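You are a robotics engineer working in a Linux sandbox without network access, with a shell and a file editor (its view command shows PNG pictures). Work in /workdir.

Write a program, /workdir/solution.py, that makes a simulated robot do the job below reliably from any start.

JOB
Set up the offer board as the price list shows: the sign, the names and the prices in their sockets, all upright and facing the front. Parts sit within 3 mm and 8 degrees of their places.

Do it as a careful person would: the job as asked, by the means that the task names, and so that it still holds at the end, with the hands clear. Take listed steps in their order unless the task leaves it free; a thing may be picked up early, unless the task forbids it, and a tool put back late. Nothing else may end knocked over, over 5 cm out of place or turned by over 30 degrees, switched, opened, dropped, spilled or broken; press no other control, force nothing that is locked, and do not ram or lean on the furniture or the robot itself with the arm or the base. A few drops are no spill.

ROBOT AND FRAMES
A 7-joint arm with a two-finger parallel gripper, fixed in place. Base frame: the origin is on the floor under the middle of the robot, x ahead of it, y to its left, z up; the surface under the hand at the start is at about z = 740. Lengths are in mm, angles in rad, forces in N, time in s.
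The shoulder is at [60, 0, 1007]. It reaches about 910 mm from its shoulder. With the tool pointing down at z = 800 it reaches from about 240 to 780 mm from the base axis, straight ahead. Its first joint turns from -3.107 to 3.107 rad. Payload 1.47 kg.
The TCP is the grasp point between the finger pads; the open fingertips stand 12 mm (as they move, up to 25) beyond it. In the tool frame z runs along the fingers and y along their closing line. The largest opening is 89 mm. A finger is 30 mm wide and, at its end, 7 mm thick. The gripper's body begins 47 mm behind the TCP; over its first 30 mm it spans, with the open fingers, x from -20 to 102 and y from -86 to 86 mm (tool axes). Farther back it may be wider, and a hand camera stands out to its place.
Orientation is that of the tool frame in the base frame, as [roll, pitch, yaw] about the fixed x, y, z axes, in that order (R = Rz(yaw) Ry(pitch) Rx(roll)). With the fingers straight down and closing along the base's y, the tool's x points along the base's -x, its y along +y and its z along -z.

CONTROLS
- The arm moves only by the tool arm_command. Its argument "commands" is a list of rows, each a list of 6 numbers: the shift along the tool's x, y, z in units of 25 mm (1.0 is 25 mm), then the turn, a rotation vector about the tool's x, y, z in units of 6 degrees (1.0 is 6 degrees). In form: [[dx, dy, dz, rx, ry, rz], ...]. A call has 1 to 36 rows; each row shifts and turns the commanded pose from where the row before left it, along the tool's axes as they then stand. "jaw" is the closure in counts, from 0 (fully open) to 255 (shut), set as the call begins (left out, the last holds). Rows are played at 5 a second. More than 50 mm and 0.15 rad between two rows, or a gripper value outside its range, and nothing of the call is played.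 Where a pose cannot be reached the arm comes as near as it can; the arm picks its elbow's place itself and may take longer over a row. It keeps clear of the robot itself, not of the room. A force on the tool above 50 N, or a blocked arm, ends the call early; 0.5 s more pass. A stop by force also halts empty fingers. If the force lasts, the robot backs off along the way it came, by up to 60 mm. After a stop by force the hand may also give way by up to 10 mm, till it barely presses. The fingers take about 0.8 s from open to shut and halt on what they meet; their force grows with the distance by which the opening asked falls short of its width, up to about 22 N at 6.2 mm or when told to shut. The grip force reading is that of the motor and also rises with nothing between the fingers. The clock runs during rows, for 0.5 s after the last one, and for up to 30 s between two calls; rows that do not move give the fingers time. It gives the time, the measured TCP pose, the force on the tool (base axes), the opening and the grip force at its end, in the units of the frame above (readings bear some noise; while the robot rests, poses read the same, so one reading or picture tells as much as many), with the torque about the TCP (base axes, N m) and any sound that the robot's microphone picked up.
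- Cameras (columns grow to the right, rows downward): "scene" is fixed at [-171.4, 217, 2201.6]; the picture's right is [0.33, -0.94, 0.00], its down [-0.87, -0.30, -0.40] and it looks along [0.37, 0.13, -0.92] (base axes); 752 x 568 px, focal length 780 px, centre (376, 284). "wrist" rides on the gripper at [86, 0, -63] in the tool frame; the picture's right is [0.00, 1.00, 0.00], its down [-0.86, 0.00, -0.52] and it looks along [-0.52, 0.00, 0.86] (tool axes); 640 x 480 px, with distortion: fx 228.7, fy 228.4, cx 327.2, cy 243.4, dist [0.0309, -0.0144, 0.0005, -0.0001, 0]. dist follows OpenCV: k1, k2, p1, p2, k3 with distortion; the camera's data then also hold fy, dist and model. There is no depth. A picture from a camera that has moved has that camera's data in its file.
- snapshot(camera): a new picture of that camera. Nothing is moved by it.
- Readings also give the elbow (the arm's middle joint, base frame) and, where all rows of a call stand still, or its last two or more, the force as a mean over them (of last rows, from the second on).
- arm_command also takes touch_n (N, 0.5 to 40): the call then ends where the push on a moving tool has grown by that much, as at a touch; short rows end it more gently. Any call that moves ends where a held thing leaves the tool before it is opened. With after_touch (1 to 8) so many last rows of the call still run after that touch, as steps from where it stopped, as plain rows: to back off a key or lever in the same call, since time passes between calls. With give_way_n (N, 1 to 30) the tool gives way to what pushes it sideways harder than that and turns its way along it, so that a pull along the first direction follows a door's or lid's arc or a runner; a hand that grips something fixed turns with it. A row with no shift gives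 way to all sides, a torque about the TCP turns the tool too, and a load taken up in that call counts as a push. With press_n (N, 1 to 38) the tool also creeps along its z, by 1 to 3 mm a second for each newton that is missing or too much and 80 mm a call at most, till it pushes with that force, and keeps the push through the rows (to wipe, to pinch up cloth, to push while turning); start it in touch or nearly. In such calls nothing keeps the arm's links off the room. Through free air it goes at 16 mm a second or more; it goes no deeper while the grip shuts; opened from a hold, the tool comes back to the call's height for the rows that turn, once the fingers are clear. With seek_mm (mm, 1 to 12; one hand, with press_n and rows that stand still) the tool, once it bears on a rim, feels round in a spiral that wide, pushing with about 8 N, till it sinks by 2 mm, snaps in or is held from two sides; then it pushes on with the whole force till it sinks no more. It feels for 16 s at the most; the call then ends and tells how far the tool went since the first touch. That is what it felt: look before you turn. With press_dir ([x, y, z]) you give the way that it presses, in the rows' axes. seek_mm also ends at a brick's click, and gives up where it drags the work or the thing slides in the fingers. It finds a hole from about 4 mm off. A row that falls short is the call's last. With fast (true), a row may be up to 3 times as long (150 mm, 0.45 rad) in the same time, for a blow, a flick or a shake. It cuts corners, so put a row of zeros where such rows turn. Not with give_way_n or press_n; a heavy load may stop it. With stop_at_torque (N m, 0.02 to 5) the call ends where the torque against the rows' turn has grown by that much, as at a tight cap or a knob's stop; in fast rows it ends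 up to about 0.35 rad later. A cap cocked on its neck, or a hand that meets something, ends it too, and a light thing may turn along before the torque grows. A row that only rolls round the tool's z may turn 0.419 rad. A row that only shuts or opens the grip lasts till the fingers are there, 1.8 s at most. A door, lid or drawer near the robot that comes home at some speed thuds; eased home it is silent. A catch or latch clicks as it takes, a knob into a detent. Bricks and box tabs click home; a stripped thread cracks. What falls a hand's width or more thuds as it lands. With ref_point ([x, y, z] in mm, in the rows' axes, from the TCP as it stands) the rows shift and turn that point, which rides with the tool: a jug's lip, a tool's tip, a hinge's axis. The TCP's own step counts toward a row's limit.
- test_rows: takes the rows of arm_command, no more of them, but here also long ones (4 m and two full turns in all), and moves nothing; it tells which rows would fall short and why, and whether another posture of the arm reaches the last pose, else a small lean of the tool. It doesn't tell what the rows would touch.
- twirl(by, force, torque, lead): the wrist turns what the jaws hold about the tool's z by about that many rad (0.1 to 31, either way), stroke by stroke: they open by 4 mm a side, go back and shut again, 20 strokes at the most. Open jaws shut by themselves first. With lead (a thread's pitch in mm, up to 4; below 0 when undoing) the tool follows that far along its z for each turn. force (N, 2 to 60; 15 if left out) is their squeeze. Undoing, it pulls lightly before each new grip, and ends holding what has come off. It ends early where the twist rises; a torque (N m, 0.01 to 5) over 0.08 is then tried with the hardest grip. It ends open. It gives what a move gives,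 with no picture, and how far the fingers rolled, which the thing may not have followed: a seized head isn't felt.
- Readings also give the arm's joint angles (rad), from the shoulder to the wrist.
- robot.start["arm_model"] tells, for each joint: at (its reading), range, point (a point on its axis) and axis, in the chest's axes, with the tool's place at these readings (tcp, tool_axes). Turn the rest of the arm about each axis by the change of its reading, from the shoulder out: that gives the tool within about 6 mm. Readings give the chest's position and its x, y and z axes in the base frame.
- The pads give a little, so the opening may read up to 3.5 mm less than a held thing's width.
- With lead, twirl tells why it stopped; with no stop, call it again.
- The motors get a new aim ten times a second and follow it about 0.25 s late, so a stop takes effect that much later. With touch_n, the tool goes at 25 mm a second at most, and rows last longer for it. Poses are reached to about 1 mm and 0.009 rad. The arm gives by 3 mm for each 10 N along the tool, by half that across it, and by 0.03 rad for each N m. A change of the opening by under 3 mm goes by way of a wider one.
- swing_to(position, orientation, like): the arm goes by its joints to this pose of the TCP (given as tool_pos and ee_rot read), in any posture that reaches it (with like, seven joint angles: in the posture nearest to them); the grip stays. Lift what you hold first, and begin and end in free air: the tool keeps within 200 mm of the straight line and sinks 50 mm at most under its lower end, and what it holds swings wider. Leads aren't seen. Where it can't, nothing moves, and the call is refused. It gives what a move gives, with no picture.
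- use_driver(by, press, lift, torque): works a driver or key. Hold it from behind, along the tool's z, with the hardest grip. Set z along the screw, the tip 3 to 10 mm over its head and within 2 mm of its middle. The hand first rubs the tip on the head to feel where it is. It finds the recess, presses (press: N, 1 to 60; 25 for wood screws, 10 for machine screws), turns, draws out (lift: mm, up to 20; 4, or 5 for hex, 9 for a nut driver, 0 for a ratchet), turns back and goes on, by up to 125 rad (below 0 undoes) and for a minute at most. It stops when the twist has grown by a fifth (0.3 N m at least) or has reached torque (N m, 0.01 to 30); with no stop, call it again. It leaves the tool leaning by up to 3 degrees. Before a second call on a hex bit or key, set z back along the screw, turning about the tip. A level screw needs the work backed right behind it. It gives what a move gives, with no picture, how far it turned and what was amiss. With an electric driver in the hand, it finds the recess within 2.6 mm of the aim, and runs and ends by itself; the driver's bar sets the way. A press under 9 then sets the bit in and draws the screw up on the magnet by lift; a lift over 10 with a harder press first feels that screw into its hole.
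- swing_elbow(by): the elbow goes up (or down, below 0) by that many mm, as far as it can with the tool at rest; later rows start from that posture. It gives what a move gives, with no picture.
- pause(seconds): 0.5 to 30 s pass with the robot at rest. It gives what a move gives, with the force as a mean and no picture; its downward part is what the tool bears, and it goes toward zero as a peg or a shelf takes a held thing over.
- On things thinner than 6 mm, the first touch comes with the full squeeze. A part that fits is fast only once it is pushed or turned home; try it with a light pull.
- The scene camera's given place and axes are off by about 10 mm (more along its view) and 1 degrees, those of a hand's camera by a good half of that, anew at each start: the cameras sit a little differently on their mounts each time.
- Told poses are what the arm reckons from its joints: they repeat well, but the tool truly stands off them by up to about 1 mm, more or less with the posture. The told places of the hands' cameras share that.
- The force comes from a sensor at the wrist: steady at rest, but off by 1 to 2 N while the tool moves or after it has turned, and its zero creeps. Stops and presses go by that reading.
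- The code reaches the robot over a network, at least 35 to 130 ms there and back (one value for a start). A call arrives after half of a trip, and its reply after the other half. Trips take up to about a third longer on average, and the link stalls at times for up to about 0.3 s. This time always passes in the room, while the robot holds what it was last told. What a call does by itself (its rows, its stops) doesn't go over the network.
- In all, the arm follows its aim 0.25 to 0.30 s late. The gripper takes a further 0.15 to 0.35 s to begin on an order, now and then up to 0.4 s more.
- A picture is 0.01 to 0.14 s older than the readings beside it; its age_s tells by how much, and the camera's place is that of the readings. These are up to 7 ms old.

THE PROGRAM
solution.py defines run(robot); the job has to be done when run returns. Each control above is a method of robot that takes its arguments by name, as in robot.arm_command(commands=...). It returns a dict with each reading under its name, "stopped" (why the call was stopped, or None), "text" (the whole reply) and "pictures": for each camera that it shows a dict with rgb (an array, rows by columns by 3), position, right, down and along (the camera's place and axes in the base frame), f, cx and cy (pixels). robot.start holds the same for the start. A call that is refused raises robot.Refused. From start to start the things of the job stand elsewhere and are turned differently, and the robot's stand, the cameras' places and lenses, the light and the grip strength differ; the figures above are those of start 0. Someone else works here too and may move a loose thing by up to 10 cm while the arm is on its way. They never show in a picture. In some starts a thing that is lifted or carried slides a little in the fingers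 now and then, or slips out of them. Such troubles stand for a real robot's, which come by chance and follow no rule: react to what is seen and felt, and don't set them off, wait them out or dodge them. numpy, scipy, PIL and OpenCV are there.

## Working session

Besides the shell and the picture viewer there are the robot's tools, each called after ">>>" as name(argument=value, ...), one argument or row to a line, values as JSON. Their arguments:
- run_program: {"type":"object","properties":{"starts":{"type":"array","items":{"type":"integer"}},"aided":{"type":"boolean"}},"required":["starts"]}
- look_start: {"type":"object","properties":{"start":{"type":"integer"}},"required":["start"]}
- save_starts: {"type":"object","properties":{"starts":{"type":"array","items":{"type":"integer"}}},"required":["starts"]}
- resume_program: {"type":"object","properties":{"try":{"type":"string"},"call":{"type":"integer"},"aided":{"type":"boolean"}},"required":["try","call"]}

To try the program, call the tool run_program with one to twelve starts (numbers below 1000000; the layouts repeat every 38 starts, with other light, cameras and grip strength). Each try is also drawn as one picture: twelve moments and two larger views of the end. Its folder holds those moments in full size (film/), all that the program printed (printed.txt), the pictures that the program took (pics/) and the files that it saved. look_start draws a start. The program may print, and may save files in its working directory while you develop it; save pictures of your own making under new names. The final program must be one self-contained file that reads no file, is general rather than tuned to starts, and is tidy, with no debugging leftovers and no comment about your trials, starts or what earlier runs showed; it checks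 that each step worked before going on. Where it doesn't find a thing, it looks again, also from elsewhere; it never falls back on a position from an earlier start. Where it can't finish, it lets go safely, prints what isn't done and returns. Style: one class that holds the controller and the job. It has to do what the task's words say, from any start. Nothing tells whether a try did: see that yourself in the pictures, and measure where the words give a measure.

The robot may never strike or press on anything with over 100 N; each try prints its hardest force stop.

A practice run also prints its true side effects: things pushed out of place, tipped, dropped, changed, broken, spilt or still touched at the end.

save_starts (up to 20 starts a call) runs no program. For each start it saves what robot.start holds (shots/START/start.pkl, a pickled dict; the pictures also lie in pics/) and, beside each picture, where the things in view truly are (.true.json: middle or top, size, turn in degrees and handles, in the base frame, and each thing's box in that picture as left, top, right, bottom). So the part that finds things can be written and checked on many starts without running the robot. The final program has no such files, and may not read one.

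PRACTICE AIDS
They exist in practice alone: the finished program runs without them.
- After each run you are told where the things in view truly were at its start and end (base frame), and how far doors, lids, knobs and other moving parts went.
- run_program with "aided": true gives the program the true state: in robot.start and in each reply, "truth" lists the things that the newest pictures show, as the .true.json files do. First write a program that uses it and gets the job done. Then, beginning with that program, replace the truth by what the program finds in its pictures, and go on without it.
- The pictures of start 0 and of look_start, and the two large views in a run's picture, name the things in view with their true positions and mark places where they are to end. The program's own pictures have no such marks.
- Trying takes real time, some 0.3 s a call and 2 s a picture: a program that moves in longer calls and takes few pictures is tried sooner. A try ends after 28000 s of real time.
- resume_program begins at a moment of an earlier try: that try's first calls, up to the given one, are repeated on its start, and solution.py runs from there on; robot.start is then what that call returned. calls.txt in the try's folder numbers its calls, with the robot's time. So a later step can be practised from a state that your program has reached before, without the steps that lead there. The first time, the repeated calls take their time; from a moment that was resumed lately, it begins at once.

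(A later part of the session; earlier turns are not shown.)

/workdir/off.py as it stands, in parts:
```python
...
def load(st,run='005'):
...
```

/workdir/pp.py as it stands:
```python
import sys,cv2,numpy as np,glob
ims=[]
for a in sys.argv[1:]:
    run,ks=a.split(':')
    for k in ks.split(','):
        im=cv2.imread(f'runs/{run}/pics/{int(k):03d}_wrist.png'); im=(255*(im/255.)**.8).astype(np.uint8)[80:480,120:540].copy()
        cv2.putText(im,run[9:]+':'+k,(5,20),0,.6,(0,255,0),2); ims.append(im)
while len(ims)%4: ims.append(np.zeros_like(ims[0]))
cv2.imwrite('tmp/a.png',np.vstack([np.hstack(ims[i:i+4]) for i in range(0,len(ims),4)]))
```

View /workdir/tmp/a1.png

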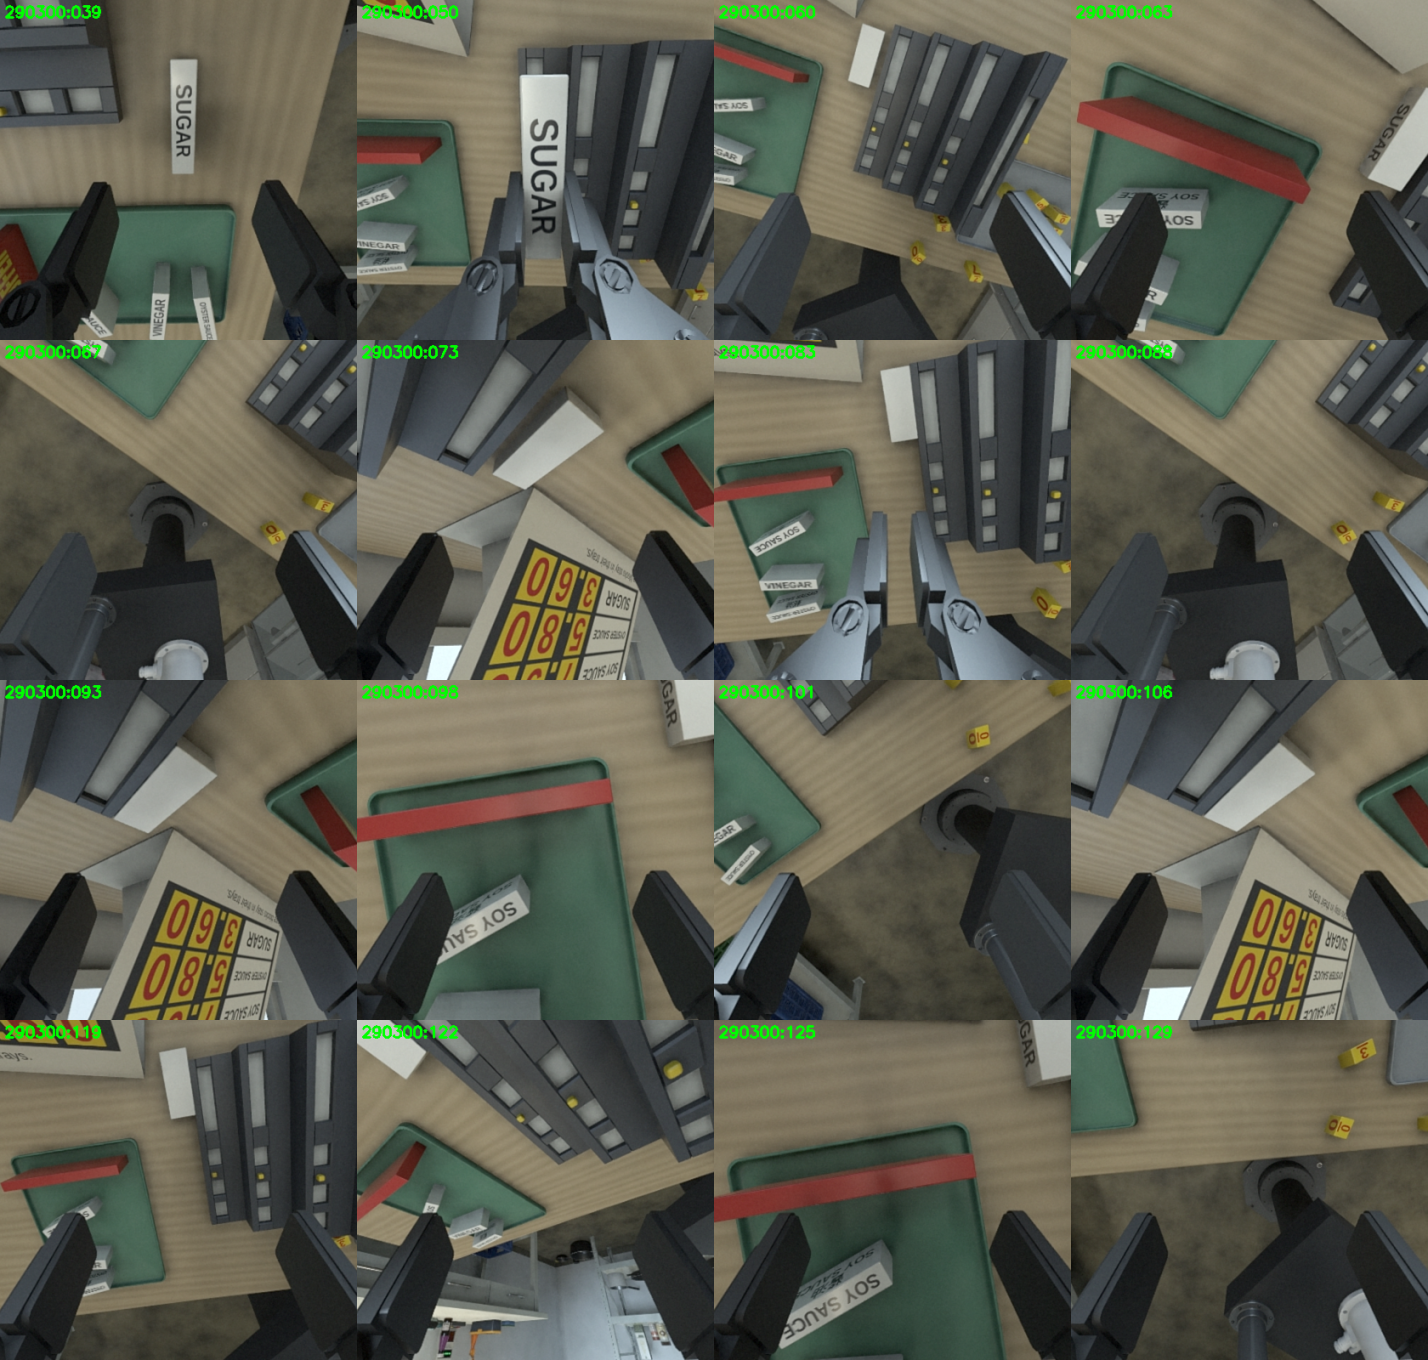

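View /workdir/tmp/a2.png

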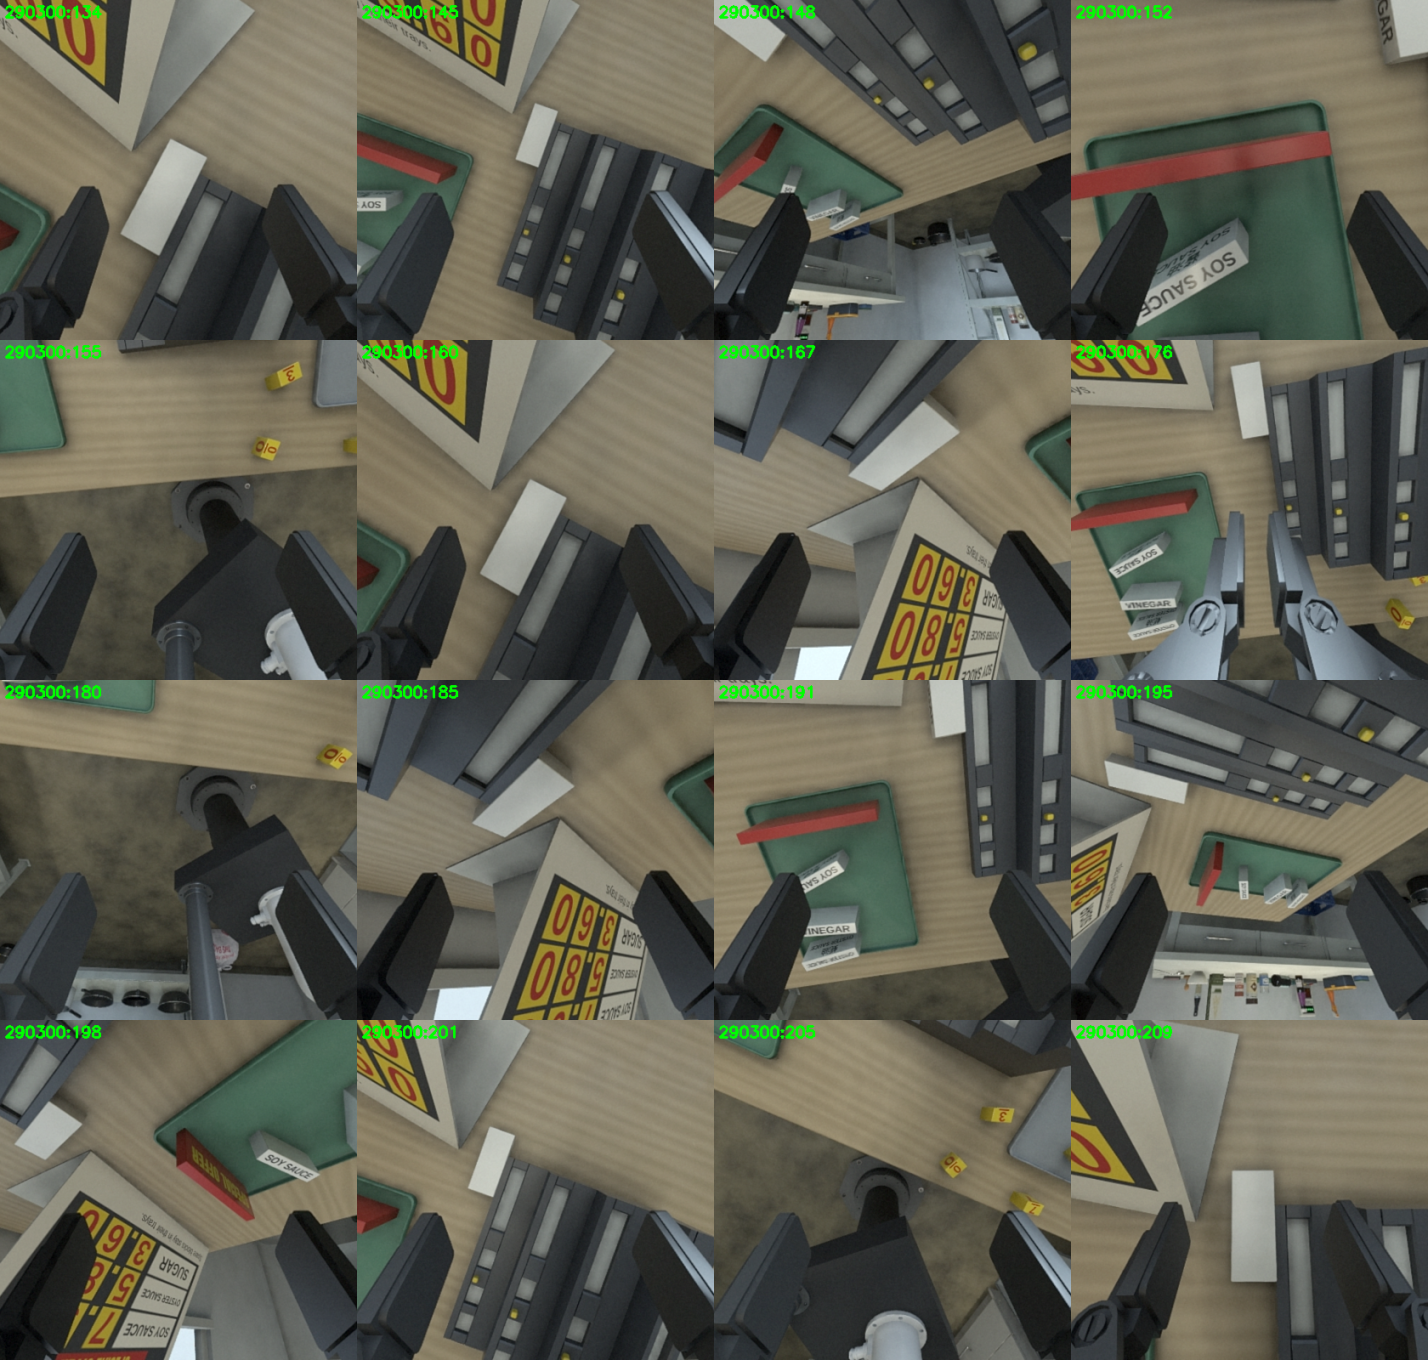

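View /workdir/tmp/a3.png

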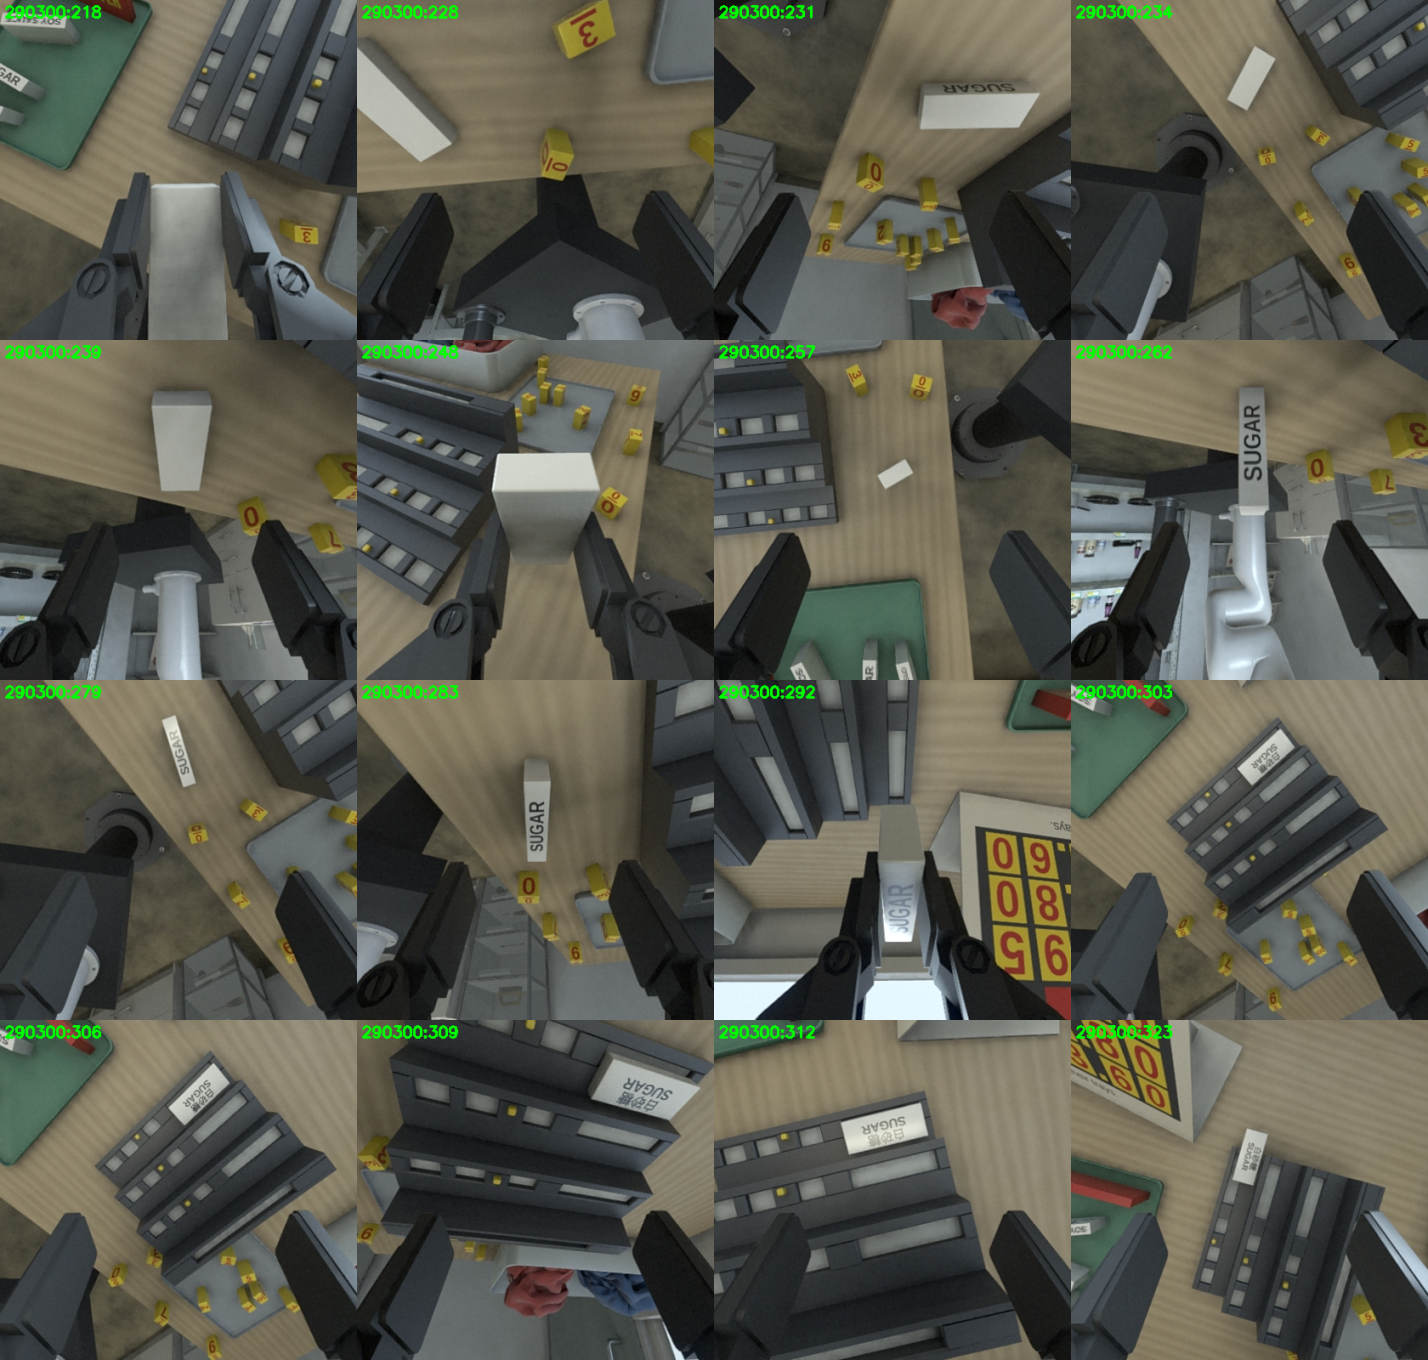

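```bash
cd /workdir && cmp solution.py tmp/final_3.py && cmp solution.py runs/044_start61326/solution.py && echo "same as tried"; grep -n -i -E "DEV|truth|\bopen\(|pickle|imread|imwrite|self\.log|traceback|trial|start [0-9]|TODO|sleep" solution.py; grep -n -E "^class |^import |^from " solution.py; python -m pyflakes solution.py 2>&1 | head; sed -n 1,24p solution.py; grep -n -B14 "lost from sight" solution.py | cut -c1-150; ls runs/044_start61326/pics | grep png | tail -14 | tr '\n' ' '
```

```text
same as tried
7:import base64
8:import contextlib
9:import functools
10:import itertools
11:from types import SimpleNamespace as Record
13:import cv2
14:import numpy as np
15:from scipy.optimize import least_squares
16:from scipy.spatial.transform import Rotation
806:class OfferBoardJob:
python3.13: No module named pyflakes
"""Sets up the offer board as the price list shows.

The hand camera is calibrated on the board, reads the list and finds the parts. Each part is then
stood upright if need be, carried to its socket, lined up by sight and set in by touch.
Lengths are in mm. A pose is a 4 x 4 matrix; a thing's own frame has its front towards -y.
"""
import base64
import contextlib
import functools
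import itertools
from types import SimpleNamespace as Record

import cv2
import numpy as np
from scipy.optimize import least_squares
from scipy.spatial.transform import Rotation

TABLE_Z = 740.0
SHOULDER = np.array([60.0, 0, 1007])
MAST = np.array([-105.0, 110])
CAMERA = np.array([86.0, 0, -63])
OPEN = 88.8
SKEWS = ([(0, 0)], [(0, 12), (0, -12), (15, 0), (-15, 0), (0, 24), (0, -24), (28, 0), (-28, 0)], [(40, 0), (-40, 0)])
WRIST_REACH = 715.0
1091-            if tool is not None:
1092-                self.travel(tool)
1093-                return self.look(**options)
1094-        raise RuntimeError("there is no place to look from")
1095-
1096-    def overview(self):
1097-        """A view of the whole board, which is searched for anew if it is not where it was."""
1098-        for aside in (0, 0.5, -0.5):
1099-            view = self.look_at(apply(self.board, (0, -20, 58)), self.board[:3, :3] @ (aside, -0.3, 1), 300 + 200 * abs(aside))
1100-            if view.board is None:
1101-                view.board = self.locate_board(view)
1102-                self.move_board(self.board if view.board is None else view.board)
1103-            if view.board is not None:
1104-                return view
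1105:        raise RuntimeError("the offer board is lost from sight")
326_wrist.png 330_wrist.png 341_wrist.png 344_wrist.png 347_wrist.png 350_wrist.png 355_wrist.png 363_wrist.png 374_wrist.png 377_wrist.png 386_wrist.png 390_wrist.png 393_wrist.png 396_wrist.png 
```

```bash
cd /workdir && python pp.py 044_start61326:326,330,341,344,347,350,355,363,374,377,386,390 && python - <<'E'
import cv2
im=cv2.imread('/workdir/tmp/a.png'); cv2.imwrite('/workdir/tmp/a.png',cv2.resize(im,None,fx=.85,fy=.85,interpolation=cv2.INTER_AREA))
E
```

```text
(no output)
```

View /workdir/tmp/a.png

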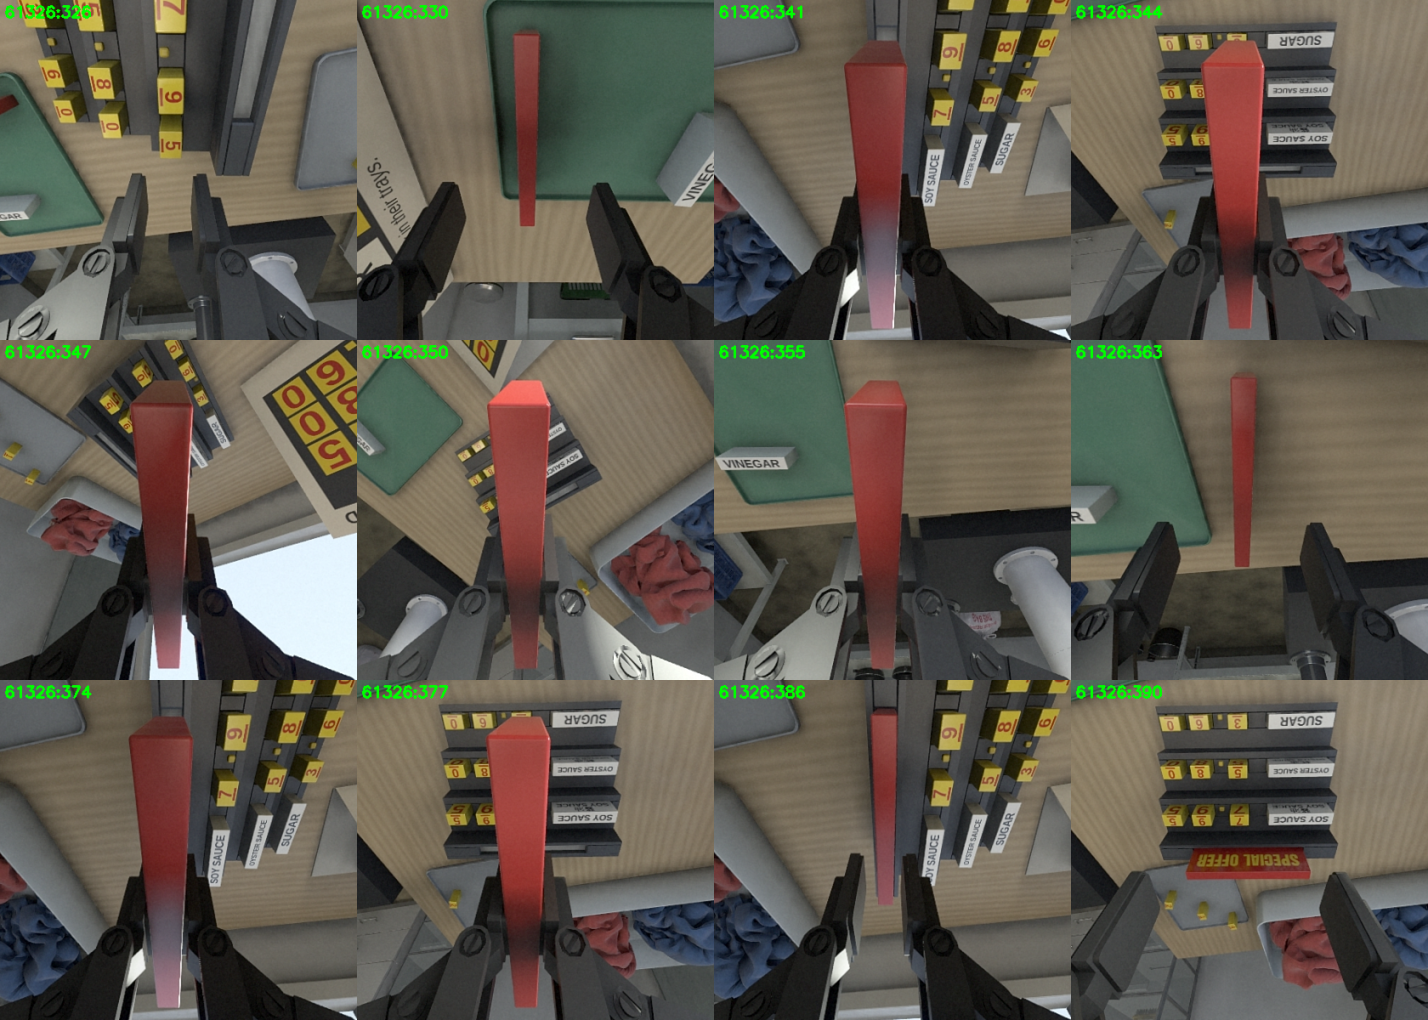

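View /workdir/runs/043_start62801/film.png

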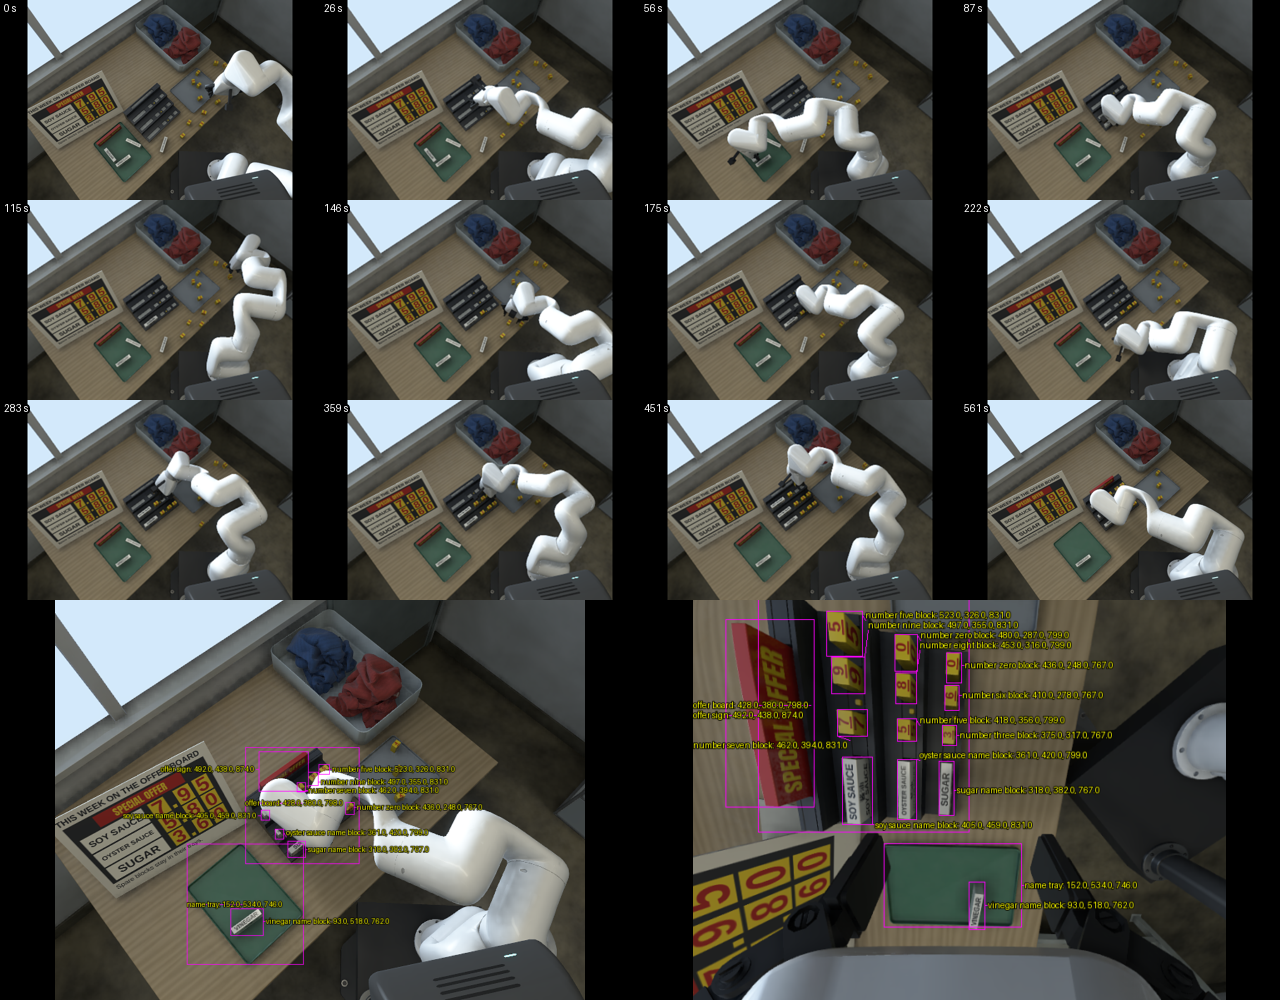

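```bash
cd /workdir && head -14 runs/043_start62801/calls.txt | tr '\n' ';'; echo; python - <<'E'
import json,glob
for f in sorted(glob.glob('runs/043_start62801/pics/*_wrist.json'))[:8]:
    d=json.load(open(f)); print(f[-14:],d['position'])
E
```

```text
1 1.0 s arm_command;2 4.6 s swing_to;3 4.6 s snapshot;4 7.2 s swing_to;5 7.3 s snapshot;6 9.1 s swing_to;7 9.2 s snapshot;8 12.9 s swing_to;9 13.0 s snapshot;10 14.8 s swing_to;11 14.8 s snapshot;12 15.9 s test_rows;13 20.9 s arm_command;14 20.9 s snapshot;
000_wrist.json [267.1, 62.4, 1168.1]
003_wrist.json [264.6, 440.2, 1276.8]
006_wrist.json [499.5, 205.9, 1276.3]
008_wrist.json [529.4, -126.4, 1276.4]
011_wrist.json [503.5, 210.6, 1306.3]
013_wrist.json [182.2, 475.6, 1306.4]
017_wrist.json [356.5, 362.8, 1005.1]
021_wrist.json [410.2, 365.2, 1091.1]
```

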